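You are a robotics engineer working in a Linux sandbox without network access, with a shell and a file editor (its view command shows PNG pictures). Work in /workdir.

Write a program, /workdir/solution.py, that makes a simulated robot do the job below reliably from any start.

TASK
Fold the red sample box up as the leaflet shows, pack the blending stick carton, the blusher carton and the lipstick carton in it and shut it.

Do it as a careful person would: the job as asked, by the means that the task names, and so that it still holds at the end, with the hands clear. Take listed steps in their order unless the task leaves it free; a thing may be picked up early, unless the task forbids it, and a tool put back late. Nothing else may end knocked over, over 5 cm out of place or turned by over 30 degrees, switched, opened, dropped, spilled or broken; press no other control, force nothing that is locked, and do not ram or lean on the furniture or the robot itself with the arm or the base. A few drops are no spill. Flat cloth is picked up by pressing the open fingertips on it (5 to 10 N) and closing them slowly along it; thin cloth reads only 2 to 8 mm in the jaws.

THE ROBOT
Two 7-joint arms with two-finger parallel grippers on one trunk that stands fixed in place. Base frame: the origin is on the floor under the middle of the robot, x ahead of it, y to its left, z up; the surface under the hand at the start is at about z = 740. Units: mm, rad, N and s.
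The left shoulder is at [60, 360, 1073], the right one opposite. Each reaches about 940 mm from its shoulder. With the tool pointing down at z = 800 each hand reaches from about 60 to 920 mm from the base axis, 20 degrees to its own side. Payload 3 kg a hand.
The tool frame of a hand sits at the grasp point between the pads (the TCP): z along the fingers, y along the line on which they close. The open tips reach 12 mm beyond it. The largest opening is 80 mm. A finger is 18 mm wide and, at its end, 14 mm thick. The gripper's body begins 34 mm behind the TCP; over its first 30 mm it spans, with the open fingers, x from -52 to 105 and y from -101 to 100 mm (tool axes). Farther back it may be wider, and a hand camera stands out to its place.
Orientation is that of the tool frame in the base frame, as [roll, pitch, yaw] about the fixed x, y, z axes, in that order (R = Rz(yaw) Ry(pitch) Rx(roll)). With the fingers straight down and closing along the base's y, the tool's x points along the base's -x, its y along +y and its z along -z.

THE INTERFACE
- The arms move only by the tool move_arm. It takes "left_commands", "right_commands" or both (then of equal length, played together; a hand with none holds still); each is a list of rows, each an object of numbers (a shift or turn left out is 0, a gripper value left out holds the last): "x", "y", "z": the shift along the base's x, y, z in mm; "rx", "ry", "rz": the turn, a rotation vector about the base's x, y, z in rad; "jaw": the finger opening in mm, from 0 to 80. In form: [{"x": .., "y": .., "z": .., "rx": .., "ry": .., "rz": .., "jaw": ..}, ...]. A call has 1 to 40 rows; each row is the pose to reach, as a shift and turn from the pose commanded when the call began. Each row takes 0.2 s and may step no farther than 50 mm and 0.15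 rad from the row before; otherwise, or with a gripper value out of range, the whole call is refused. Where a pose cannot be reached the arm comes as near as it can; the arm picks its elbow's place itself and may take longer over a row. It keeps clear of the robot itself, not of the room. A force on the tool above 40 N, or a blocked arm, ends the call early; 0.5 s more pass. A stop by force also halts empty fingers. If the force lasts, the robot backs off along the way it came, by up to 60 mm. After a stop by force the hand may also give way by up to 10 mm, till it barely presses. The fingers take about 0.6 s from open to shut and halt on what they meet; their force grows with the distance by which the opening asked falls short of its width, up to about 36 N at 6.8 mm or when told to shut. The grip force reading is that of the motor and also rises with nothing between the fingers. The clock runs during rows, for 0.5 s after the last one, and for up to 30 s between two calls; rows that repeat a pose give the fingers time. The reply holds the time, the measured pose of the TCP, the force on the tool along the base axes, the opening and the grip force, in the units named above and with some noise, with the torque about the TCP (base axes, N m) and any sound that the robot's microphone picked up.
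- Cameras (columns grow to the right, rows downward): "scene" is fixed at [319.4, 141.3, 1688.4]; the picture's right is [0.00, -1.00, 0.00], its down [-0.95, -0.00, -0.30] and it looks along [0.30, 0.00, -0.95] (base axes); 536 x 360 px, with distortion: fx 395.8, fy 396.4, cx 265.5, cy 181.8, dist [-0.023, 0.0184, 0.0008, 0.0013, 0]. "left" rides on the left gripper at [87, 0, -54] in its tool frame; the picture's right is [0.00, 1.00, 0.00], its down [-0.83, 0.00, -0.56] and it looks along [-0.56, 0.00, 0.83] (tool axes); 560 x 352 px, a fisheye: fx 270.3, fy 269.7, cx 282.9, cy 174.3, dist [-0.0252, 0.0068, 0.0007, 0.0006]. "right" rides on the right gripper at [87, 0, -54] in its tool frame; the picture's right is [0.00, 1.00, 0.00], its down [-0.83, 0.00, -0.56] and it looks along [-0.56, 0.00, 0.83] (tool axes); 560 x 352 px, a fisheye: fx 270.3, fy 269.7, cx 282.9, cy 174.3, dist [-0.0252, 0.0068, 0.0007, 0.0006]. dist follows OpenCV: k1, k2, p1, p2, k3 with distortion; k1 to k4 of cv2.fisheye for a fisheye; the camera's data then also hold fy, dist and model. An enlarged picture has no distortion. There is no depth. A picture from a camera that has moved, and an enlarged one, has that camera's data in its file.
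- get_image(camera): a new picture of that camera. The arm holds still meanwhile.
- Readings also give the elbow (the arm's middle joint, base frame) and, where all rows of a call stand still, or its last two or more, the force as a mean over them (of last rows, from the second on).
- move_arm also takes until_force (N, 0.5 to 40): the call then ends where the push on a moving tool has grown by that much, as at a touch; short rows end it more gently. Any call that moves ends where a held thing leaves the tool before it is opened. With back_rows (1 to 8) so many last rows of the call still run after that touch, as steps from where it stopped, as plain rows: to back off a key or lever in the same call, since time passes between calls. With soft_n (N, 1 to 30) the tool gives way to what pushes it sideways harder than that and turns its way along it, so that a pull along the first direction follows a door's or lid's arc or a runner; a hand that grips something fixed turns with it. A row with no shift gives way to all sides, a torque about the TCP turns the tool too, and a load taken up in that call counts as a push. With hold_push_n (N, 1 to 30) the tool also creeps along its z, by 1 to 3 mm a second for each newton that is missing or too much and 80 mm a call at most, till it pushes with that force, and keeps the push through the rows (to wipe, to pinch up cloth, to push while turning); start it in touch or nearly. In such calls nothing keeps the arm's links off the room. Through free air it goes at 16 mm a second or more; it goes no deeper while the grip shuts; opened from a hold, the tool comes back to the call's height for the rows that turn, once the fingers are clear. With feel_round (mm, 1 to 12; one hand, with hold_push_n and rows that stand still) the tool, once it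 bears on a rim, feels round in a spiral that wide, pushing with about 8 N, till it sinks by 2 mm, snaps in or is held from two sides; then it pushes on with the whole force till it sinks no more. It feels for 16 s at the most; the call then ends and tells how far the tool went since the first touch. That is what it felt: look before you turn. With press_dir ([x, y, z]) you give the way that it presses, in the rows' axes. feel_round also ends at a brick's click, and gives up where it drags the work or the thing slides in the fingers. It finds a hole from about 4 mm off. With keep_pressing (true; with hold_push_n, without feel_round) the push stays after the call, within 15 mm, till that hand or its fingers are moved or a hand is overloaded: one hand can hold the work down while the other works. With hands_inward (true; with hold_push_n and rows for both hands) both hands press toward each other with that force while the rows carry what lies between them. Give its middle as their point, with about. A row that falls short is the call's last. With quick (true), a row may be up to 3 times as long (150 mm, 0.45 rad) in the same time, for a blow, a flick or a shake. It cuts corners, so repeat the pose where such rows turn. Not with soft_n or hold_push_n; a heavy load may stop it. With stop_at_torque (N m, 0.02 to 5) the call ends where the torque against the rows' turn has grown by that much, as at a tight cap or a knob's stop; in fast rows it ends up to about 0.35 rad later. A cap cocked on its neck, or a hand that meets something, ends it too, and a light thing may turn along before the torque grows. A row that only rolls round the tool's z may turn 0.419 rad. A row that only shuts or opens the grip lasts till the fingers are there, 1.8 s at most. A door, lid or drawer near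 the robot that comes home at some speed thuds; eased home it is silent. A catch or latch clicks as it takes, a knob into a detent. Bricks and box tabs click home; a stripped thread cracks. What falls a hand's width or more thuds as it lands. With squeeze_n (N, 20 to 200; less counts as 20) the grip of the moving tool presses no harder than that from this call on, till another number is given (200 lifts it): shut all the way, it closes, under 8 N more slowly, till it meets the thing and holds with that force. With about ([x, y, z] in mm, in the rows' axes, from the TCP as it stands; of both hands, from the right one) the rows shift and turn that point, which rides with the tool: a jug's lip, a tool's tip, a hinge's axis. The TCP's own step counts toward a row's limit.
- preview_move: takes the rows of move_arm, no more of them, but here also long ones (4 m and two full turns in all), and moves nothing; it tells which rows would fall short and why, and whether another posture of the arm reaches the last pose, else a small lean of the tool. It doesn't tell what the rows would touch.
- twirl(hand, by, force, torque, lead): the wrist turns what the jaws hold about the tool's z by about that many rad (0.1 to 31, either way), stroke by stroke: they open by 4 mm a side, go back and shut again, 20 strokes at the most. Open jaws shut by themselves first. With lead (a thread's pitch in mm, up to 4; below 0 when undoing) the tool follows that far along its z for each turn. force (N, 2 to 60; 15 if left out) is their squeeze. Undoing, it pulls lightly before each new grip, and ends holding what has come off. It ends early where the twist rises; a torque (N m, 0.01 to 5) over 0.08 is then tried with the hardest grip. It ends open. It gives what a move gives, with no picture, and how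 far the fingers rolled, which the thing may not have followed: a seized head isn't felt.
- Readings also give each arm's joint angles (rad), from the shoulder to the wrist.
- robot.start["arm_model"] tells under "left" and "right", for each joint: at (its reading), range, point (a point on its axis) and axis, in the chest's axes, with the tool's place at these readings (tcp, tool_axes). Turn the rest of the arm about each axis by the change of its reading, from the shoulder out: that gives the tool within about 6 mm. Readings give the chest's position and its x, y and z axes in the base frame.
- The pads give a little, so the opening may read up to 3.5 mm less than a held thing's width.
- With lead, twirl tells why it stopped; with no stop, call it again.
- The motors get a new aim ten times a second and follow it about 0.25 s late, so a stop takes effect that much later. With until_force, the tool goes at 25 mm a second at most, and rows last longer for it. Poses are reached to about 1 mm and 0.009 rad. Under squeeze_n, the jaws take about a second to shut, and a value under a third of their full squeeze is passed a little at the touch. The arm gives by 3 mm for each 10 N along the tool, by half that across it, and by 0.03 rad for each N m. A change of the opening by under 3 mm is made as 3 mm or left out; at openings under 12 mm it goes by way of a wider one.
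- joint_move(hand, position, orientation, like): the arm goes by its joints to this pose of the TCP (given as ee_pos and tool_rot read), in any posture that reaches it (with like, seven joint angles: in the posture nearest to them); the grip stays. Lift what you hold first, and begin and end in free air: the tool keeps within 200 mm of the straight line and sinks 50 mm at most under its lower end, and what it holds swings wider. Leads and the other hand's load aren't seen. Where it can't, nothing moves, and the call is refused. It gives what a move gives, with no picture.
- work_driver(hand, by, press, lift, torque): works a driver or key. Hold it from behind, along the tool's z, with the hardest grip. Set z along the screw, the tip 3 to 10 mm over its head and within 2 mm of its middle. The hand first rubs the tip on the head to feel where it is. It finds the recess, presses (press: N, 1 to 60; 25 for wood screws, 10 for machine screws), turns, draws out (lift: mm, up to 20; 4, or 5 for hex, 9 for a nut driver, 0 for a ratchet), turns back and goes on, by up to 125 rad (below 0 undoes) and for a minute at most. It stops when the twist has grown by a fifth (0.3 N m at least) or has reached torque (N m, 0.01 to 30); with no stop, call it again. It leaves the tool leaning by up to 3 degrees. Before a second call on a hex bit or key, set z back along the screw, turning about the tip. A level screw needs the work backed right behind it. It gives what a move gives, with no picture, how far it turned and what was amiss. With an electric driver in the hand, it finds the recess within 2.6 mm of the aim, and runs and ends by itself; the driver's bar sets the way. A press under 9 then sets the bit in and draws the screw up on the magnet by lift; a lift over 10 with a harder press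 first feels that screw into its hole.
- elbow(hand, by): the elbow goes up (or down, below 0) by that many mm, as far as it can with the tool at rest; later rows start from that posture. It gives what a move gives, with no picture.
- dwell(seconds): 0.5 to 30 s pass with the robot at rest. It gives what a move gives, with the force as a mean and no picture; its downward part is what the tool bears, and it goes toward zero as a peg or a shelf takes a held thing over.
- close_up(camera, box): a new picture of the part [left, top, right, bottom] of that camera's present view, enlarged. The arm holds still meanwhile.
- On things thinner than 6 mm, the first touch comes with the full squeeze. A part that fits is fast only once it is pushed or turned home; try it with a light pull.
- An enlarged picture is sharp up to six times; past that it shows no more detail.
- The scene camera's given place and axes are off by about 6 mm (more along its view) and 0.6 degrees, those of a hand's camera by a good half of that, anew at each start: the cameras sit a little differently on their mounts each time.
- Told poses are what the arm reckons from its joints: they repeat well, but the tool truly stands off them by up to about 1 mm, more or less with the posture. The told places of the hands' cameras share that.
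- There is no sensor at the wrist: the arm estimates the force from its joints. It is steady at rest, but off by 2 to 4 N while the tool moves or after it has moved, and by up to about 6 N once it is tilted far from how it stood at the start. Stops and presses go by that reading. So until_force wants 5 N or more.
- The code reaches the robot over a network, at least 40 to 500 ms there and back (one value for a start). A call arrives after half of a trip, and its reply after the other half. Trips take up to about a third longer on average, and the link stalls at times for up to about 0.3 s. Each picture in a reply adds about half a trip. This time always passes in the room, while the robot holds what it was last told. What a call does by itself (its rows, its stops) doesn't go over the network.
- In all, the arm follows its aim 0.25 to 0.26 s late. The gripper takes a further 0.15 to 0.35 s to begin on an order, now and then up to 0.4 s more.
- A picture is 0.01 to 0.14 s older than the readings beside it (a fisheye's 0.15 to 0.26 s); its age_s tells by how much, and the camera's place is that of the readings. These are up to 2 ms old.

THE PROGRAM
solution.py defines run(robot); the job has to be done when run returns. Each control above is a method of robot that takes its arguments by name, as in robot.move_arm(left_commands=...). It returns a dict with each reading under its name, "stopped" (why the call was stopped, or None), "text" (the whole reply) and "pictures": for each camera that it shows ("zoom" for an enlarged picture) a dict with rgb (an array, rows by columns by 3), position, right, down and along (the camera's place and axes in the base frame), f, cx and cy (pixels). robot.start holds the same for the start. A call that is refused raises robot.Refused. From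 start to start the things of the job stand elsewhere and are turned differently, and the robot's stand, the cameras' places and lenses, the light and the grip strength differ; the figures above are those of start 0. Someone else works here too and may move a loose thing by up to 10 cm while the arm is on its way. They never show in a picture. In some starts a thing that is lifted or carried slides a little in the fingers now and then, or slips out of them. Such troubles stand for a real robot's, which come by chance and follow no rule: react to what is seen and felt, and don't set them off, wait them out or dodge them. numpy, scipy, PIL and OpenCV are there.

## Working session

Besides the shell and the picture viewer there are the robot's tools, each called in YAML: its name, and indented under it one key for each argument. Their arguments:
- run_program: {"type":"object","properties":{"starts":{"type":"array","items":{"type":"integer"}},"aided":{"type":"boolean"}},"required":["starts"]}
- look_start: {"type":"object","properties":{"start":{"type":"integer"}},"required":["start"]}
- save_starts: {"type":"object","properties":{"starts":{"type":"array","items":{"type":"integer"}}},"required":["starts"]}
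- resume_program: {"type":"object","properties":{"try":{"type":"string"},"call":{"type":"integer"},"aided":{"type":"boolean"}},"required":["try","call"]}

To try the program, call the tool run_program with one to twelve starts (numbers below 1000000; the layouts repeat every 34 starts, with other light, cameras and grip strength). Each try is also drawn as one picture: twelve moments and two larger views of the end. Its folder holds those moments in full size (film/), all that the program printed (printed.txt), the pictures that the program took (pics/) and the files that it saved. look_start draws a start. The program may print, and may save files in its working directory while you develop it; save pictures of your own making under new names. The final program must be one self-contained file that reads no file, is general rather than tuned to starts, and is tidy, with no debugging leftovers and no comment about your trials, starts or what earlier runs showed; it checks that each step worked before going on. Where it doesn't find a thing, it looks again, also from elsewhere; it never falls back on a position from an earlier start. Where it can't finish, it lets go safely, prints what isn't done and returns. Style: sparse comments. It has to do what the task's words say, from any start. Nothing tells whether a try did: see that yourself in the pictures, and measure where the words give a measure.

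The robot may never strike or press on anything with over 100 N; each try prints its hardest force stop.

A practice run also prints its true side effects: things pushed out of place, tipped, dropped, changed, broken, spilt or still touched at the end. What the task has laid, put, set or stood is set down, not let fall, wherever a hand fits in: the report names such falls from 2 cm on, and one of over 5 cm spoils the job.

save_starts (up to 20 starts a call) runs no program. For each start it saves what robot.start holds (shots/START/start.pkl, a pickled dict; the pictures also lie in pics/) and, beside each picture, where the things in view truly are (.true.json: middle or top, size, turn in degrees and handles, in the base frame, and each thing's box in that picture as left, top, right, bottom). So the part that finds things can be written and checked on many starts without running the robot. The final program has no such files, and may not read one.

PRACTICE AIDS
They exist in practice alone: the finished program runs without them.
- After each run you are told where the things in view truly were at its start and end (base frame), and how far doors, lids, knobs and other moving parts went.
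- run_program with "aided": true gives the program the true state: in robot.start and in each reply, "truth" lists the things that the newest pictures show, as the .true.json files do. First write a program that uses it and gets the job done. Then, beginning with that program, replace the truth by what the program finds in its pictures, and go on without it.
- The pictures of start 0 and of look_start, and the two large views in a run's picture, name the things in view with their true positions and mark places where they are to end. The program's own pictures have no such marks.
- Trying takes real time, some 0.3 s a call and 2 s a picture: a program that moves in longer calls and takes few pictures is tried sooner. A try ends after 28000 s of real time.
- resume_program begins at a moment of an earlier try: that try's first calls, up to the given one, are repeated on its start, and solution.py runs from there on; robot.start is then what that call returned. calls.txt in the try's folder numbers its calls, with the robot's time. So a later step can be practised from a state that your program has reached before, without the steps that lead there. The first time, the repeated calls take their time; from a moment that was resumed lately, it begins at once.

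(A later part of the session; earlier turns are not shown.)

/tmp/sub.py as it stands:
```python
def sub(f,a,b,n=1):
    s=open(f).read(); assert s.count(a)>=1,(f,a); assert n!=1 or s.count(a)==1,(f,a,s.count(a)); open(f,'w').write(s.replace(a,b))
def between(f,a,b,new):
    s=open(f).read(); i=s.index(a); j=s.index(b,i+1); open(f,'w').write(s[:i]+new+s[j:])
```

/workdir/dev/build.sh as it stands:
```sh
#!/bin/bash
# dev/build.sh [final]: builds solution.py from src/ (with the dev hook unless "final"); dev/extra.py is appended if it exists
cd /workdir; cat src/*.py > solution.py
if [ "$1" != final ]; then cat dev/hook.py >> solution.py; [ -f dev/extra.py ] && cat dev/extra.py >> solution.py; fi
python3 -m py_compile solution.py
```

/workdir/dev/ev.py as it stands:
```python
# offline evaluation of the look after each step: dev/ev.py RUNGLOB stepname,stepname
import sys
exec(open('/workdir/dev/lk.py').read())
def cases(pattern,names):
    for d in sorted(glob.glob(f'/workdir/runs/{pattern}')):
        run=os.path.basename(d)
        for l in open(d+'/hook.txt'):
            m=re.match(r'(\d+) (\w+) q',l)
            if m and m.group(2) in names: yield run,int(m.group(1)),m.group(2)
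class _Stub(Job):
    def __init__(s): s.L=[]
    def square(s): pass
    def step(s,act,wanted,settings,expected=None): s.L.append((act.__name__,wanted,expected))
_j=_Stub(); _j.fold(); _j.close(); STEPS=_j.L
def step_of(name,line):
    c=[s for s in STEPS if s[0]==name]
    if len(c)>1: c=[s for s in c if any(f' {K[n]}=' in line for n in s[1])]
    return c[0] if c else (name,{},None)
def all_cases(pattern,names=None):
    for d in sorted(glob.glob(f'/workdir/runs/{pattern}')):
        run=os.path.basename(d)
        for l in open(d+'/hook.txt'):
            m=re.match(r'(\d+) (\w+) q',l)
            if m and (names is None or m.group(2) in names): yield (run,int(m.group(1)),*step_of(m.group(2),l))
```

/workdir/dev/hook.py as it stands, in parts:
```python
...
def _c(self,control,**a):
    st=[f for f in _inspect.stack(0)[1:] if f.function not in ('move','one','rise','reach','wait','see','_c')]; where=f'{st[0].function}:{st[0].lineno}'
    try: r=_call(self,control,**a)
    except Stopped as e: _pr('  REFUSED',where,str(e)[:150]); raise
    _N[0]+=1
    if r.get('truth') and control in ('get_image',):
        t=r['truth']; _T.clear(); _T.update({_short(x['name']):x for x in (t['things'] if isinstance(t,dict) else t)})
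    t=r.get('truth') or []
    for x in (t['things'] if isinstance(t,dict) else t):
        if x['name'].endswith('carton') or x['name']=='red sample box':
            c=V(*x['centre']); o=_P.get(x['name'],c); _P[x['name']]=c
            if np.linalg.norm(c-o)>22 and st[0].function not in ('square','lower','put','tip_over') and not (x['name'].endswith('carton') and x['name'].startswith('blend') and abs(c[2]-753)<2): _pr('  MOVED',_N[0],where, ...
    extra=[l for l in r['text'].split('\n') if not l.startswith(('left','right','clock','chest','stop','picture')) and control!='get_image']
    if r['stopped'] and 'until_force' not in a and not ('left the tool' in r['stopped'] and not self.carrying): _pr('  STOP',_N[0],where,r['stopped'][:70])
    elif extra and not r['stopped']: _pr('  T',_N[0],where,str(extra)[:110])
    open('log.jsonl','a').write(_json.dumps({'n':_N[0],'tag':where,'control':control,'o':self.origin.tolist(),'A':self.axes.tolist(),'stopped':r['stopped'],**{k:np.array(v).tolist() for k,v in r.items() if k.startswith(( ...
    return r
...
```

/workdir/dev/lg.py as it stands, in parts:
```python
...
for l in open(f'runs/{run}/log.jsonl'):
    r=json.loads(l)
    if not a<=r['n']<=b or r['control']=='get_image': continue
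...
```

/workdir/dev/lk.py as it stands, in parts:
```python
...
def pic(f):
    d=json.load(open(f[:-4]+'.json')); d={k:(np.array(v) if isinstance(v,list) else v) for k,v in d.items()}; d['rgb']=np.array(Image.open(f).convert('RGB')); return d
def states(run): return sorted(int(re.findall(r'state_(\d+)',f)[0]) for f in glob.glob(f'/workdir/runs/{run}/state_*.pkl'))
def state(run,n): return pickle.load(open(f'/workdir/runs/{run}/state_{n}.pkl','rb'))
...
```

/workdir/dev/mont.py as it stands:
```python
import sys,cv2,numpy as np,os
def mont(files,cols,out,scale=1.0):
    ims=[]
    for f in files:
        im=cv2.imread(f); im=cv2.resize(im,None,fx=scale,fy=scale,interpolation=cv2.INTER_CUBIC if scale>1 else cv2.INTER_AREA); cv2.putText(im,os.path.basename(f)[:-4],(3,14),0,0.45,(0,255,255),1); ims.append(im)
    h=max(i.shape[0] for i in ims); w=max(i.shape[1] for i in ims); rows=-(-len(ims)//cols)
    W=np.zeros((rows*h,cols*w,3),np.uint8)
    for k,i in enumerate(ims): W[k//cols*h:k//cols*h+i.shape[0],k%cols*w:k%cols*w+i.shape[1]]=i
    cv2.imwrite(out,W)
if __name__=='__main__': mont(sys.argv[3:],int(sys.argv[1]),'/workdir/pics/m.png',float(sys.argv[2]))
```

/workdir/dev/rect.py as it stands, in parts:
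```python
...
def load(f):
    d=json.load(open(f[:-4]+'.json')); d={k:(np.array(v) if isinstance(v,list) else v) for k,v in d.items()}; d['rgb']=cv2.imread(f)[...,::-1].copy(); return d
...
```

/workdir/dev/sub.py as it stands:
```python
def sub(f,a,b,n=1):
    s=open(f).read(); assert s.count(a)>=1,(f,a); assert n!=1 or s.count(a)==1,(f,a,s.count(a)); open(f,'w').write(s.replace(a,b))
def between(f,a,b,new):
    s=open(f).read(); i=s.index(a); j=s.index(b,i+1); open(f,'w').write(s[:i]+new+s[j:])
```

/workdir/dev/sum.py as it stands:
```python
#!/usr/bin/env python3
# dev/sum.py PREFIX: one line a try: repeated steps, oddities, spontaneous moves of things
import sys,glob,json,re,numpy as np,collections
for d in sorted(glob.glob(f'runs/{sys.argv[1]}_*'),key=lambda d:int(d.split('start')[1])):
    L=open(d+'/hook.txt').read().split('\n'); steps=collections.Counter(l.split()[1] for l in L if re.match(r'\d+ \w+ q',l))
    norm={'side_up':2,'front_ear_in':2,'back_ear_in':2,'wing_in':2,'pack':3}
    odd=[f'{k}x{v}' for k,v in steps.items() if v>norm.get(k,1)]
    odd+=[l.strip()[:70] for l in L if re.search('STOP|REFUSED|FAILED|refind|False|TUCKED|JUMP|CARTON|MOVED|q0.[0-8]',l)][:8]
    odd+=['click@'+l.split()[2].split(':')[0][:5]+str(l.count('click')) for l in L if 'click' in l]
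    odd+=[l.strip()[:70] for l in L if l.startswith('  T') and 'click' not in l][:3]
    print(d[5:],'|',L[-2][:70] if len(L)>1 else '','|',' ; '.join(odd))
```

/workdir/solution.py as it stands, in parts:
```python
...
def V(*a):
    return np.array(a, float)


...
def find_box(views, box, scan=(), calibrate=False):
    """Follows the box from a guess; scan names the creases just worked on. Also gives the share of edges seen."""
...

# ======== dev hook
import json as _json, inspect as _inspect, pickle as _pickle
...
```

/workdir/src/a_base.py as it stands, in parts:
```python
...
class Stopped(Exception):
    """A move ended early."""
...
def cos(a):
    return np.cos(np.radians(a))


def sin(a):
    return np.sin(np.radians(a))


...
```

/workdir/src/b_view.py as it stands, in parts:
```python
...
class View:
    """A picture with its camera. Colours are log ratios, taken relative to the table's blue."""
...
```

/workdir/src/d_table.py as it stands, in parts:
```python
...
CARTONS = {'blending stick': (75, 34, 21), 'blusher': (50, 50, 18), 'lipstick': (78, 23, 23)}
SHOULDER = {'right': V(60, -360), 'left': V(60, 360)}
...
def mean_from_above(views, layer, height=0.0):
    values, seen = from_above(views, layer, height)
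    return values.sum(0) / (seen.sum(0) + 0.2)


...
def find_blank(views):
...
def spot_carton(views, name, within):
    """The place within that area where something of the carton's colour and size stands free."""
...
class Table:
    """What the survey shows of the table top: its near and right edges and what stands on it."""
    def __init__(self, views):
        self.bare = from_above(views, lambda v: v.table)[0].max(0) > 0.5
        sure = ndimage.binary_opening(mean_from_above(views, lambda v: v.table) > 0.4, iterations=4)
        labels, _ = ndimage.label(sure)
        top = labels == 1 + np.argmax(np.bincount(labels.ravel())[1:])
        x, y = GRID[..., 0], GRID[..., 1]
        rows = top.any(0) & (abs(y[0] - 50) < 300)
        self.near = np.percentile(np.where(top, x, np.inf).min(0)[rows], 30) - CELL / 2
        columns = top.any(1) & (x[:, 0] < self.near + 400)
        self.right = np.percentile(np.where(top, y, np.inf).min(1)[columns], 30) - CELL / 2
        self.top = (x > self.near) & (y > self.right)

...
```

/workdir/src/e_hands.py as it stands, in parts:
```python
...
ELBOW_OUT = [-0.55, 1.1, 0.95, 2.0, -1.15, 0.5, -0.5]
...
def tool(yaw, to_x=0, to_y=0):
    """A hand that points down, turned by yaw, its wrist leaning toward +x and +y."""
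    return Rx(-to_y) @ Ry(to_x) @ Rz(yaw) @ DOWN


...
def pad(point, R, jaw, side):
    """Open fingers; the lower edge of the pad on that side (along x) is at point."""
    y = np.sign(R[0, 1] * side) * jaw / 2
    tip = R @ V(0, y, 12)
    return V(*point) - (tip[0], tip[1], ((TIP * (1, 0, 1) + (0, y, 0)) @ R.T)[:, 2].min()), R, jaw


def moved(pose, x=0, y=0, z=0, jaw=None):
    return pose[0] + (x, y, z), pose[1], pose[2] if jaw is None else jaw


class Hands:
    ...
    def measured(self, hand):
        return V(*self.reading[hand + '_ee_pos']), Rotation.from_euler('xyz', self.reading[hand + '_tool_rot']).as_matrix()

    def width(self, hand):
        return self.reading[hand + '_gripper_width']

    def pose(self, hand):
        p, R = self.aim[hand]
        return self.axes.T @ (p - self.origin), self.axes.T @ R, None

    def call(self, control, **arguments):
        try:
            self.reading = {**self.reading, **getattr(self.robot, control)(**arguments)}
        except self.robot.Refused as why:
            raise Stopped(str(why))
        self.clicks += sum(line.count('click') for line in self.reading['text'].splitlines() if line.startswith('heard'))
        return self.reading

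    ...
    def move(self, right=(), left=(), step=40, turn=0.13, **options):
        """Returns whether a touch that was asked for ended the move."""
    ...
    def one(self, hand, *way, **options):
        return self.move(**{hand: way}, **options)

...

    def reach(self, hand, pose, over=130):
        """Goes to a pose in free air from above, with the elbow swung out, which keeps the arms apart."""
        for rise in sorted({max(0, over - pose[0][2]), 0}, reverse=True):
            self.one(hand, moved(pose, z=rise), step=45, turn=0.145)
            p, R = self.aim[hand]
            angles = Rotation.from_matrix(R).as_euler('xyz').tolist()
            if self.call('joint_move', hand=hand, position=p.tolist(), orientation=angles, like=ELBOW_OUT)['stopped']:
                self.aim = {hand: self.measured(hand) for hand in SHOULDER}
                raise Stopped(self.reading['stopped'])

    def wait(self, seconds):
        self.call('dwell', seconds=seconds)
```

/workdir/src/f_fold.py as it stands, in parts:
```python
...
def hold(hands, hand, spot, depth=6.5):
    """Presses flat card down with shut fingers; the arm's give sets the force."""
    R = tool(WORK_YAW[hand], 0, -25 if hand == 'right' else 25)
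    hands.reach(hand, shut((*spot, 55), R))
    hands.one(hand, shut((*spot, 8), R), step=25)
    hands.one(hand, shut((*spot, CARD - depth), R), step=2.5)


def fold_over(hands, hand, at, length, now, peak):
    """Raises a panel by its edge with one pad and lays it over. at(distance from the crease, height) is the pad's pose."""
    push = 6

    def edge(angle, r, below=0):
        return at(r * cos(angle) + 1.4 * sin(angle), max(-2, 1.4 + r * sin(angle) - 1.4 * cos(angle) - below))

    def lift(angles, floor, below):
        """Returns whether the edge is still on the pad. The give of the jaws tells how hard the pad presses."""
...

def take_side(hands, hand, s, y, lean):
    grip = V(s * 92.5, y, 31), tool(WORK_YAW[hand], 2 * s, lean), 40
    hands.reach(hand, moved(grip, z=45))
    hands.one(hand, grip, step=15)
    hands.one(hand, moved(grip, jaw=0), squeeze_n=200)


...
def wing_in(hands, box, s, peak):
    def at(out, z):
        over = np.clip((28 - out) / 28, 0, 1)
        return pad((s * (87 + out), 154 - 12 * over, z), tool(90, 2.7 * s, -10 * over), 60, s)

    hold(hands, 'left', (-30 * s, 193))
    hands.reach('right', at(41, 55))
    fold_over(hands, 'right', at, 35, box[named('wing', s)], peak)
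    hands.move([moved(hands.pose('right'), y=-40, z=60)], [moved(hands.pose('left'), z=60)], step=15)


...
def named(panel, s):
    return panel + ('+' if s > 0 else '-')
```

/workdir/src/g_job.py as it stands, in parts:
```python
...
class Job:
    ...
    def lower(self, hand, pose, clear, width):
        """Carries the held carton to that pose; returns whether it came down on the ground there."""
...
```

```bash
cd /workdir; sed -i "s#    L=open(d+'/hook.txt').read()#    if not glob.glob(d+'/hook.txt'): print(d,'no hook'); continue\n    L=open(d+'/hook.txt').read()#" dev/sum.py; dev/sum.py 055 | cut -c1-500; cat > /tmp/t7.py <<'EOF'
exec(open('/workdir/dev/lk.py').read())
import sys
def survey_views(run,k=0):
    P=sorted((f for f in glob.glob(f'/workdir/runs/{run}/pics/*.png') if re.match(r'\d+_(left|right|scene)',os.path.basename(f))),key=lambda f:int(os.path.basename(f).split('_')[0]))
    P=[f for f in P if not os.path.basename(f).startswith('000')]
    blue={}; vs=[]
    for f in P[7*k:7*k+7]:
        c=f[:-4].split('_')[-1]; vs.append(View(c,pic(f),blue.get(c))); blue.setdefault(c,vs[-1].blue); vs[-1].file=f
    return vs
if __name__=='__main__':
    vs=survey_views('055_start14')
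    for v in vs: print(v.file[-16:],v.blue.round(2))
    b=find_blank(vs); print(b and {k:round(b[k]) for k in ('x','y','yaw')}); T=Table(vs); print(T.near,T.right)
    for nm in CARTONS: print(spot_carton(vs,nm,T.top))
    os.system('dev/mont.py 3 0.8 '+' '.join(v.file for v in vs[:6]))
EOF
python3 /tmp/t7.py
```

```text
055_start12 | 675 shut_lid q0.99 (3,-5,-361) bw=90 l=86 | squarex7 ; click@roll_2
runs/055_start14 no hook
055_start15 | 671 shut_lid q0.98 (3,-6,-0) bw=87 l=89 | squarex5 ; start_front_wallx2 ; click@roll_2
055_start16 | 279 front_ear_in q0.98 (3,6,3) lfe=-12 | clear_spacex2 ; squarex4 ; front_ear_inx5 ; REFUSED sweep_ear:745 it found no way there; nothing moved ; REFUSED sweep_ear:745 it found no way there; nothing moved ; 228 refind ('blending stick', 'blusher', 'lipstick') ; REFUSED sweep_ear:745 it found no way there; nothing moved ; REFUSED sweep_ear:745 it found no way there; nothing moved
055_start17 | 654 shut_lid q0.99 (2,-3,-1) bw=87 l=88 | squarex6 ; click@roll_2
055_start18 | 660 shut_lid q0.99 (2,-2,-2) bw=92 l=85 | squarex5 ; click@roll_2
055_start19 | 694 shut_lid q0.99 (8,-5,0) bw=92 l=85 | squarex6 ; wing_inx3 ; 91 square q0.99 (18,-5,8) JUMP19 ; 461 wing_in q0.98 (18,-1,5) JUMP23 llw=85 ; click@roll_2
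055_start20 | 282 front_ear_in q0.99 (5,10,1) lfe=-11 | clear_spacex2 ; squarex4 ; front_ear_inx5 ; REFUSED sweep_ear:745 it found no way there; nothing moved ; REFUSED sweep_ear:745 it found no way there; nothing moved ; 229 refind ('blending stick', 'blusher', 'lipstick') ; REFUSED sweep_ear:745 it found no way there; nothing moved ; REFUSED sweep_ear:745 it found no way there; nothing moved
055_start21 | 722 shut_lid q0.99 (10,-5,1) bw=91 l=85 | squarex6 ; wing_inx3 ; 459 wing_in q0.99 (16,-0,2) JUMP22 llw=7 ; click@roll_2
055_start22 | 782 shut_lid q0.99 (7,-5,-0) bw=92 l=85 | squarex10 ; wing_inx3 ; 502 wing_in q0.99 (15,-2,2) JUMP19 llw=7 ; 553 wing_in q0.98 (27,-2,6) JUMP20 llw=95 ; click@roll_2
055_start24 | 334 front_ear_in q0.99 (6,5,2) lfe=-8 | clear_spacex2 ; squarex6 ; front_ear_inx5 ; 124 square q1.00 (27,-10,17) JUMP26 ; REFUSED sweep_ear:745 it found no way there; nothing moved ; REFUSED sweep_ear:745 it found no way there; nothing moved ; 281 refind ('blending stick', 'blusher', 'lipstick') ; REFUSED sweep_ear:745 it found no way there; nothing moved ; REFUSED sweep_ear:745 it found no way there; nothing moved
055_start26 | 655 shut_lid q0.99 (4,-1,-1) bw=89 l=87 | squarex5 ; 107 square q0.99 (28,-7,13) JUMP29 ; click@roll_2
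cs/010_scene.png [-0.24  0.23  5.1 ]
cs/012_right.png [-0.23  0.21  5.21]
ics/013_left.png [-0.24  0.24  5.18]
cs/016_right.png [-0.23  0.2   5.19]
ics/017_left.png [-0.24  0.24  5.14]
cs/021_right.png [-0.23  0.2   5.23]
ics/022_left.png [-0.25  0.24  5.14]
{'x': 605, 'y': 17, 'yaw': -83}
436.5 143.5
{'name': 'blending stick', 'x': np.float64(525.0), 'y': np.float64(289.0), 'z': 0.0, 'yaw': 110, 'size': (75, 34, 21)}
None
Nonesh: line 1: dev/mont.py: Permission denied
```

```bash
cd /workdir; chmod +x dev/mont.py; grep -h "wing_in" runs/055_start{19,21,22}/hook.txt; python3 - <<'EOF'
import json,numpy as np,glob
# per lift: push depth and give at each checked angle
for d in sorted(glob.glob('runs/055_*')):
    R=[json.loads(l) for l in open(d+'/log.jsonl')]; o=''; cur=None; last={}; 
    for r in R:
        last={**last,**r}; fn,ln=r['tag'].split(':')
        if fn in('side_up','wing_in') and cur!=fn: cur=fn; o+=f"\n  {fn[:4]}"
        if fn=='look': cur=None
        if fn=='lift' and cur:
            h='left' if cur=='side_up' else 'right'; w=last[h+'_gripper_width']; A=np.array(r['A']); p=(np.array(last[h+'_ee_pos'])-r['o'])@A
            if 'L0' not in globals(): L0=int(ln)
            if int(ln)==L0: free=w; o+=' |'
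            elif int(ln)>L0+2: o+=f" {w-free:.1f}"
    if d[-2:] in('12','15','19','21','22'): print(d[5:],o)
EOF
```

```text
427 wing_in q0.97 (-5,2,-1) rlw=99
461 wing_in q0.98 (18,-1,5) JUMP23 llw=85
499 wing_in q0.97 (9,-0,3) llw=100
425 wing_in q0.99 (-5,2,-2) rlw=97
459 wing_in q0.99 (16,-0,2) JUMP22 llw=7
510 wing_in q0.99 (19,-2,4) llw=96
451 wing_in q0.99 (-10,3,-4) rlw=96
502 wing_in q0.99 (15,-2,2) JUMP19 llw=7
553 wing_in q0.98 (27,-2,6) JUMP20 llw=95
055_start12 
  side | 1.1 1.3 1.3 1.5 1.5 1.5 | 1.3 1.5 1.5 1.5 0.0
  side | 0.9 1.1 1.1 1.3 1.5 1.5 | 1.1 1.5 1.5 1.9 0.0
  wing | 1.3 1.3 1.3 1.3 1.5 0.0 | 1.3 1.3 1.5 1.3 0.0
  wing | 1.1 1.3 1.3 1.3 1.5 1.5 | 1.1 1.3 1.7 1.9 0.0
055_start15 
  side | 1.4 1.7 1.7 1.7 1.4 1.7 | 1.4 1.7 2.0 1.7 0.0
  side | 1.2 1.4 1.4 1.4 1.7 1.7 | 1.2 1.4 2.0 2.3 0.0
  wing | 1.7 2.0 2.0 2.0 2.0 2.0 | 1.7 2.0 1.7 1.7 0.0
  wing | 1.1 1.4 1.4 1.6 1.4 1.6 | 0.8 1.6 1.9 2.2 0.0
055_start19 
  side | 1.6 1.3 1.5 1.7 1.7 1.7 | 1.3 1.5 1.5 1.3 0.0
  side | 0.9 1.3 1.5 1.5 1.3 1.7 | 0.9 1.7 1.9 2.2 0.0
  wing | 1.7 1.7 1.7 1.4 2.0 1.5 | 1.5 1.5 1.7 1.7 0.0
  wing | 0.7 1.3 1.3 1.3 1.4 1.7 | 0.6 1.5 1.9 2.0 0.0
  wing 0.4
055_start21 
  side | 1.1 1.1 1.6 1.6 1.6 1.6 | 1.1 1.6 1.6 1.3 0.0
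  side | 1.0 1.3 1.3 1.5 1.5 1.8 | 1.0 1.8 1.8 2.0 0.0
  wing | 1.0 1.3 1.3 1.6 1.6 1.6 | 1.0 1.6 1.6 1.6 0.0
  wing | 0.8 1.0 1.3 1.3 1.6 1.6 | 0.5 1.3 1.6 1.8 0.0
  wing | 1.0 1.3 1.3 1.0 1.3 1.6 | 1.3 1.6 1.6 1.6 0.0
055_start22 
  side | 1.0 1.1 1.3 1.4 1.4 1.4 | 1.2 1.4 1.4 1.4 0.0
  side | 0.7 1.0 1.1 1.3 1.4 1.4 | 0.7 1.4 1.6 1.8 0.0
  wing | 0.9 1.3 1.3 1.3 1.3 1.4 | 1.3 1.4 1.4 1.4 0.0
  wing | 0.7 1.1 1.1 1.3 1.4 1.6 | 1.0 1.4 1.6 1.7 0.0
  wing | 0.7 1.1 1.2 1.1 1.3 1.3 | 1.0 1.3 1.6 1.6 0.0
```

```bash
cd /workdir; sed -i 's/    r=json.loads(l)$/    r={**globals().get("r",{}),**json.loads(l)}/' dev/lg.py; dev/lg.py 055_start21 432 456 r,l | cut -c1-130; echo; dev/lg.py 055_start21 399 421 r,l | cut -c1-130
```

```text
432 870 t800 r(-98.8,153.7,129.9) F(-0,-1,-0) w59.8 l(30.4,198.2,17.0) F(-4,0,19) w0.0 g27
433 870 t802 r(-98.7,154.5,130.1) F(-0,-1,-0) w59.8 l(30.4,198.2,17.0) F(-4,-0,18) w0.0 g27
434 870 t803 r(-98.7,154.2,67.9) F(0,1,-1) w59.8 l(30.4,198.1,17.0) F(-4,0,19) w0.0 g27
435 870 t804 r(-99.2,153.9,68.6) F(-1,-0,0) w59.8 l(30.5,198.1,17.0) F(-4,0,19) w0.0 g28
436 687 t806 r(-98.5,154.8,19.7) F(-1,0,-2) w59.8 l(30.5,198.1,17.0) F(-4,0,19) w0.0 g28
437 689 t809 r(-91.7,155.3,13.8) F(-9,-2,8) w59.5 l(31.2,197.8,16.9) F(-1,-2,17) w0.0 g27
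438 691 t810 r(-90.3,154.5,14.4) F(-6,-1,-2) w60.6 g4 l(31.6,197.8,16.9) F(0,-2,18) w0.0 g27
439 691 t812 r(-89.5,154.0,15.1) F(-8,-2,-3) w60.8 g4 l(32.3,197.9,16.8) F(2,-2,17) w0.0 g27
440 691 t813 r(-88.0,152.8,17.4) F(-10,-2,-2) w61.1 g5 l(32.9,198.1,16.7) F(4,-1,16) w0.0 g27
441 691 t814 r(-87.5,152.7,18.4) F(-10,-2,-3) w61.1 g6 l(33.2,198.2,16.7) F(5,-1,17) w0.0 g28
442 691 t816 r(-86.2,151.2,20.8) F(-12,-2,-3) w61.4 g6 l(33.7,198.1,17.0) F(6,-1,16) w0.0 g26
443 691 t817 r(-85.8,151.1,22.4) F(-12,-3,-3) w61.4 g6 l(33.7,198.2,17.0) F(6,-2,16) w0.0 g27
444 687 t818 r(-98.6,154.1,19.1) F(1,-1,-2) w59.8 l(33.5,198.2,17.0) F(4,-0,18) w0.0 g27
445 689 t821 r(-87.8,153.7,14.3) F(-8,-2,3) w60.3 g2 l(32.9,198.4,16.8) F(3,-1,16) w0.0 g28
446 691 t822 r(-87.8,153.6,14.3) F(-8,-2,3) w60.3 g2 l(32.8,198.4,16.8) F(3,-1,16) w0.0 g28
447 691 t824 r(-85.3,151.3,15.9) F(-10,-1,-2) w61.1 g5 l(33.5,198.4,17.0) F(6,-1,16) w0.0 g27
448 691 t826 r(-83.9,150.1,20.0) F(-14,-2,-3) w61.4 g6 l(33.6,198.4,17.0) F(6,-1,16) w0.0 g27
449 691 t828 r(-80.7,148.4,23.7) F(-15,-2,-1) w61.6 g7 l(34.0,198.5,17.1) F(7,-1,16) w0.0 g27
450 706 t829 r(-76.7,146.5,28.5) F(-16,-3,3) w61.9 g7 l(34.4,198.7,17.1) F(8,-0,16) w0.0 g27
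451 707 t834 r(-34.0,139.6,22.6) F(-0,-0,-0) w59.8 l(33.3,198.6,16.8) F(4,0,16) w0.0 g28
452 708 t843 r(-34.0,139.7,22.8) F(-0,-0,-0) w59.8 l(33.0,198.6,16.8) F(4,-0,16) w0.0 g27
453 709 t846 r(-82.7,152.6,78.2) F(-0,0,-1) w59.8 l(33.0,198.6,16.8) F(2,1,18) w0.0 g27
454 872 t847 r(-82.2,112.4,138.2) F(0,0,-2) w59.8 l(30.1,198.4,69.4) F(-0,-1,0) w0.0 g27
455 1056 t849 r(-82.2,112.9,189.7) F(-0,0,-2) w59.8 l(30.0,198.5,190.6) F(-1,-0,0) w0.0 g27
456 1068 t852 r(0.2,-93.4,199.8) F(1,-0,-0) w79.8 l(-0.0,185.3,215.0) F(0,-1,1) w79.8

399 870 t736 r(98.2,154.2,129.8) F(0,-2,-0) w59.8 l(-29.6,197.7,16.8) F(-1,1,19) w0.0 g27
400 870 t737 r(98.3,154.3,68.8) F(-1,0,-2) w59.8 l(-29.6,197.7,16.8) F(-2,2,20) w0.0 g26
401 870 t738 r(99.0,153.3,68.3) F(-1,-2,-2) w59.8 l(-29.6,197.7,16.8) F(-1,1,19) w0.0 g26
402 687 t740 r(98.1,154.3,19.1) F(0,-3,-1) w59.8 l(-29.6,197.7,16.8) F(-2,2,19) w0.0 g27
403 689 t743 r(91.2,153.8,14.7) F(10,-2,3) w60.8 g4 l(-29.7,197.6,16.8) F(-2,2,20) w0.0 g27
404 691 t745 r(90.7,152.5,15.6) F(10,-2,-2) w60.8 g4 l(-30.1,197.3,16.8) F(-3,1,20) w0.0 g27
405 691 t746 r(90.2,152.3,17.2) F(10,-2,-1) w61.1 g5 l(-30.1,197.4,17.2) F(-3,1,20) w0.0 g26
406 691 t747 r(89.2,151.3,19.2) F(10,-1,-2) w61.1 g5 l(-30.5,197.2,17.2) F(-5,2,21) w0.0 g27
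407 691 t748 r(88.3,150.5,21.4) F(12,-3,-3) w61.4 g5 l(-30.8,197.0,17.1) F(-6,1,21) w0.0 g26
408 691 t750 r(87.7,150.0,23.8) F(12,-3,-3) w61.4 g6 l(-31.0,197.0,17.1) F(-6,1,21) w0.0 g26
409 691 t751 r(86.7,149.7,25.6) F(11,-2,-2) w61.4 g5 l(-31.1,196.9,17.1) F(-6,1,21) w0.0 g27
410 687 t752 r(97.9,154.3,19.0) F(0,-2,-2) w59.8 l(-31.1,196.9,17.1) F(-6,0,20) w0.0 g26
411 689 t755 r(88.6,153.0,14.7) F(8,1,-1) w60.8 g4 l(-31.1,196.6,17.1) F(-6,0,21) w0.0 g26
412 691 t756 r(88.7,152.7,14.8) F(9,1,-1) w60.8 g4 l(-31.1,196.6,17.1) F(-6,-0,20) w0.0 g26
413 691 t758 r(87.2,150.9,18.6) F(12,1,-2) w61.4 g6 l(-31.3,196.2,16.9) F(-6,-1,20) w0.0 g26
414 691 t760 r(84.8,148.6,24.1) F(13,-1,-2) w61.4 g6 l(-31.8,195.9,16.9) F(-7,-1,21) w0.0 g26
415 691 t762 r(81.3,147.6,30.5) F(12,2,-0) w61.4 g6 l(-32.0,195.9,17.0) F(-7,-1,20) w0.0 g26
416 706 t763 r(76.6,146.0,34.6) F(11,2,4) w61.1 g5 l(-32.1,195.8,16.9) F(-8,-1,20) w0.0 g26
417 707 t768 r(33.3,140.2,25.4) F(2,-0,2) w59.8 l(-32.0,195.7,16.9) F(-7,-2,20) w0.0 g26
418 708 t777 r(33.2,140.2,24.9) F(2,0,1) w59.8 g1 l(-31.8,195.8,16.9) F(-7,-1,20) w0.0 g26
419 709 t779 r(82.5,152.5,78.1) F(0,-1,-2) w59.8 l(-31.7,195.8,16.9) F(-6,-2,19) w0.0 g26
420 872 t781 r(83.2,112.4,138.5) F(1,-0,-1) w59.8 l(-29.6,198.6,69.4) F(-1,-2,1) w0.0 g26
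421 1056 t783 r(83.5,111.8,189.3) F(1,1,-2) w59.8 l(-29.6,197.6,190.5) F(-0,-0,-0) w0.0 g26
```

```bash
cd /workdir; python3 - <<'EOF'
exec(open('/workdir/dev/lk.py').read())
for d in sorted(glob.glob('runs/05[345]_*')):
    run=os.path.basename(d); S=states(run)
    if S: print(run[4:].replace('start',''),[round(float(x)) for x in state(run,S[0])['station']],end='; ')
exec(open('/workdir/dev/sub.py').read())
f='src/f_fold.py'
between(f,"def fold_over(","def take_side(",'''def edge_pad(s, yaw, point, over, to_y=0):
    """The pad that raises a panel on side s. Past the table's edge it is tilted so as to reach lower."""
    tilt, jaw = (2.7, 60) if s > 0 else (-7 + 4.3 * over, 70)
    return pad(point, tool(yaw, tilt, to_y), jaw, s)


def fold_over(hands, hand, at, length, now, peak, overhangs):
    """Raises a panel by its edge with one pad and lays it over. at(distance from the crease, height) is the pad's pose."""
    push = 6
    angles, floor, below = ((-10, -3, 4, 12, 22, 34, 47), -5, 0) if overhangs else ((12, 22, 34, 47), 0, 5)

    def edge(angle, r, below=0):
        return at(r * cos(angle) + 1.4 * sin(angle), 1.4 + r * sin(angle) - 1.4 * cos(angle) - below)

    def lift(angles, floor, below):
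        """Returns whether the edge is still on the pad. The give of the jaws tells how hard the pad presses."""
        nonlocal push
        push = max(6, push - 2)
        hands.one(hand, at(length + 7, hands.pose(hand)[0][2] - 12), at(length + 6, 6), step=15)
        free = hands.width(hand)
        hands.one(hand, at(length + 4, floor), at(length - push, floor), step=2)
        for angle in angles:
            hands.one(hand, edge(angle, length - push, below), step=1.5)
            give = hands.width(hand) - free
            if give < 0.3 and angle > max(angles[0], 0):
                return False
            push = min(push + np.clip(2.3 * ((1.35 if overhangs else 1.6) - give), 0.2, 2), 12)
        return True

    for attempt in range(4 if now < 25 else 0):
        if not overhangs and (now < 8 or attempt):
            # This lift may slip off, but leaves the edge high enough for the pad to get a hold.
            lift((3, 7, 12, 17, 22, 26), -2, 0)
        if lift(angles, floor, below):
            break
    else:
        hands.one(hand, at(length + 7, 25), at(length + 4, 3), step=15)
    hands.one(hand, edge(47, length - push, below), edge(60, length - push, below), step=2.5)
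    hands.one(hand, *[edge(a, length - 10) for a in np.arange(peak, 85, -10)[::-1]], step=4)
    hands.wait(8)
    hands.one(hand, at(8, length - 7), at(length - 10, length - 3), at(length - 10, length + 30), step=15)


def side_up(hands, box, s, peak):
    def at(out, z, y=32):
        return edge_pad(s, -90, (s * (91.5 + out), y, z), np.clip((28 - out) / 28, 0, 1))

    hold(hands, 'right', (-35 * s, -34))
    hands.reach('left', at(49, 100, 100), over=0)
    hands.reach('left', at(49, 55), over=0)
    fold_over(hands, 'left', at, 43.2, box[named('side', s)], peak, s < 0)
    hands.move([moved(hands.pose('right'), z=60)], [at(28, 80, 110)], step=15)


''')
sub(f,"""        return pad((s * (87 + out), 154 - 12 * over, z), tool(90, 2.7 * s, -10 * over), 60, s)""","""        return edge_pad(s, 90, (s * (87 + out), 154 - 12 * over, z), over, -10 * over)""")
sub(f,"box[named('wing', s)], peak)","box[named('wing', s)], peak, s < 0)")
f='src/e_hands.py'
between(f,"    def reach(self","    def wait(self",'''    def swing_elbow_out(self, hand):
        """Keeps the arms apart. Close to the trunk there may be no such posture; the arm then stays as it is."""
        p, R = self.aim[hand]
        angles = Rotation.from_matrix(R).as_euler('xyz').tolist()
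        try:
            why = self.call('joint_move', hand=hand, position=p.tolist(), orientation=angles, like=ELBOW_OUT)['stopped']
        except Stopped:
            return
        if why:
            self.aim = {hand: self.measured(hand) for hand in SHOULDER}
            raise Stopped(why)

    def reach(self, hand, pose, over=130):
        """Goes to a pose in free air from above. A big change of posture dips the tool, so it is made high up."""
        for way in ([moved(pose, z=over - pose[0][2])] if over > pose[0][2] else []) + [pose]:
            self.one(hand, way, step=45, turn=0.145)
            self.swing_elbow_out(hand)

''')
sub('src/d_table.py',"""        sure = ndimage.binary_opening(mean_from_above(views, lambda v: v.table) > 0.4, iterations=4)
        labels, _ = ndimage.label(sure)
""","""        level = ndimage.binary_closing(mean_from_above(views, lambda v: np.maximum(v.table, v.red)) > 0.4, iterations=3)
        labels, _ = ndimage.label(ndimage.binary_opening(level, iterations=4))
""")
sub('dev/hook.py',"('move','one','rise','reach','wait','see','_c')","('move','one','rise','reach','swing_elbow_out','wait','see','_c')")
EOF
cat > /tmp/t8.py <<'EOF'
__name__='x'
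exec(open('/tmp/t7.py').read())
for d in sorted(glob.glob('runs/05[345]_*')):
    run=os.path.basename(d); vs=survey_views(run); T=Table(vs); tp=d+'/table.pkl'
    old=pickle.load(open(tp,'rb')) if os.path.exists(tp) else {'near':0,'right':0}
    print(run[9:],round(T.near),round(T.near-old['near']),round(T.right),round(T.right-old['right']),end=' ; ')
EOF
python3 /tmp/t8.py
```

```text
0 [480, -65]; 13 [582, -125]; 23 [582, -80]; 5 [480, -65]; 35 [480, -75]; 36 [532, -80]; 37 [480, -125]; 38 [532, -65]; 40 [480, -65]; 41 [532, -80]; 42 [480, -65]; 43 [432, -65]; 44 [532, -65]; 59 [480, -65]; 12 [534, -75]; 15 [532, -65]; 16 [430, -75]; 17 [480, -65]; 18 [532, -65]; 19 [582, -80]; 20 [480, -125]; 21 [484, -80]; 22 [582, -65]; 24 [432, -125]; 26 [480, -75]; 0 382 -3 -256 3 ; 13 484 -3 -460 -3 ; 23 454 -33 -412 -3 ; 5 376 -9 -262 -3 ; 35 382 -3 -412 -3 ; 36 434 -3 -406 3 ; 37 380 -6 -456 0 ; 38 434 -3 -312 -3 ; 40 376 -9 -360 -3 ; 41 436 0 -408 0 ; 42 388 3 -258 0 ; 43 338 0 -364 -6 ; 44 436 0 -310 0 ; 59 388 3 -258 0 ; 12 392 -48 -406 0 ; 14 434 434 -310 -310 ; 15 434 -3 -364 -6 ; 16 334 0 -412 -3 ; 17 380 -6 -310 -3 ; 18 434 -3 -364 -6 ; 19 484 -3 -406 0 ; 20 382 -3 -466 -9 ; 21 386 -3 -406 0 ; 22 484 -3 -360 -3 ; 24 334 -3 -460 0 ; 26 386 0 -412 -3 ; 
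```

```bash
cd /workdir; python3 - <<'EOF'
exec(open('/workdir/dev/sub.py').read())
sub('src/d_table.py',"""        level = ndimage.binary_closing(mean_from_above(views, lambda v: np.maximum(v.table, v.red)) > 0.4, iterations=3)
        labels, _ = ndimage.label(ndimage.binary_opening(level, iterations=4))
        top = labels == 1 + np.argmax(np.bincount(labels.ravel())[1:])
""","""        sure = ndimage.binary_opening(mean_from_above(views, lambda v: v.table) > 0.4, iterations=4)
        labels, _ = ndimage.label(sure)
        sizes = np.bincount(labels.ravel())
        top = sure & (sizes[labels] > 0.15 * sizes[1:].max())
""")
EOF
cat >> /tmp/t8.py <<'EOF'
ims=[]
for run in ('053_start23','055_start12','055_start14','055_start16'):
    vs=survey_views(run); m=mean_from_above(vs,lambda v:v.table); sure=ndimage.binary_opening(m>0.4,iterations=4); lab,_=ndimage.label(sure); print(sorted(np.bincount(lab.ravel())[1:])[::-1][:6])
    ims.append(np.dstack([mean_from_above(vs,lambda v:v.red),sure,m])[::-1,::-1]*255)
Image.fromarray(np.vstack([np.hstack(ims[:2]),np.hstack(ims[2:])]).astype(np.uint8)).save('pics/m.png')
EOF
python3 /tmp/t8.py
```

```text
0 386 0 -256 3 ; 13 484 -3 -460 -3 ; 23 488 0 -412 -3 ; 5 376 -9 -262 -3 ; 35 382 -3 -412 -3 ; 36 436 0 -406 3 ; 37 382 -3 -456 0 ; 38 434 -3 -312 -3 ; 40 376 -9 -360 -3 ; 41 436 0 -408 0 ; 42 388 3 -258 0 ; 43 338 0 -364 -6 ; 44 436 0 -310 0 ; 59 388 3 -258 0 ; 12 440 0 -406 0 ; 14 434 434 -310 -310 ; 15 434 -3 -364 -6 ; 16 334 0 -412 -3 ; 17 380 -6 -310 -3 ; 18 434 -3 -364 -6 ; 19 488 0 -406 0 ; 20 382 -3 -466 -9 ; 21 386 -3 -406 0 ; 22 484 -3 -360 -3 ; 24 338 0 -460 0 ; 26 386 0 -412 -3 ; [np.int64(44262)]
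[np.int64(45162)]
[np.int64(21688), np.int64(15811)]
[np.int64(46445), np.int64(286)]
```

View /workdir/pics/m.png

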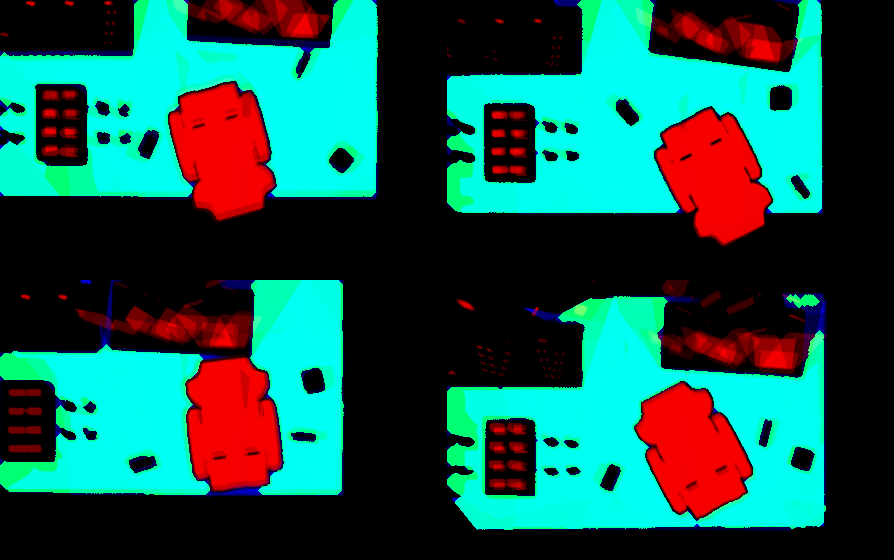

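```bash
cd /workdir
dev/build.sh; python3 - <<'EOF'
exec(open('/workdir/solution.py').read().split('# ======== dev hook')[0])
for s in(1,-1):
    for out,z in((41,6),(29,-5),(20,20),(0,30),(-24,8)):
        over=np.clip((28-out)/28,0,1); p,R,j=edge_pad(s,90,(s*(87+out),154,z),over,-10*over)
        print(s,out,z,p.round(1),[ (p+R@V(0,k*j/2,12)).round(1).tolist() for k in(1,-1)])
EOF
```

```text
1 41 6 [ 98.6 154.   19.4] [[68.1, 154.0, 8.8], [128.0, 154.0, 6.0]]
1 29 -5 [ 86.6 154.    8.4] [[56.1, 154.0, -2.2], [116.0, 154.0, -5.0]]
1 20 20 [ 77.6 153.3  33.7] [[47.1, 153.9, 23.1], [107.0, 154.0, 20.3]]
1 0 30 [ 57.6 151.7  44.2] [[27.1, 153.5, 33.8], [87.0, 154.0, 31.0]]
1 -24 8 [ 33.6 151.7  22.2] [[3.1, 153.5, 11.8], [63.0, 154.0, 9.0]]
-1 41 6 [-94.7 154.   22.2] [[-128.0, 154.0, 6.0], [-58.5, 154.0, 14.5]]
-1 29 -5 [-82.7 154.   11.2] [[-116.0, 154.0, -5.0], [-46.5, 154.0, 3.5]]
-1 20 20 [-73.4 153.2  35.7] [[-107.0, 154.0, 20.3], [-37.4, 153.6, 27.3]]
-1 0 30 [-52.6 151.6  44.5] [[-87.0, 154.0, 31.0], [-17.1, 153.4, 34.3]]
-1 -24 8 [-28.6 151.6  22.5] [[-63.0, 154.0, 9.0], [6.9, 153.4, 12.3]]
```

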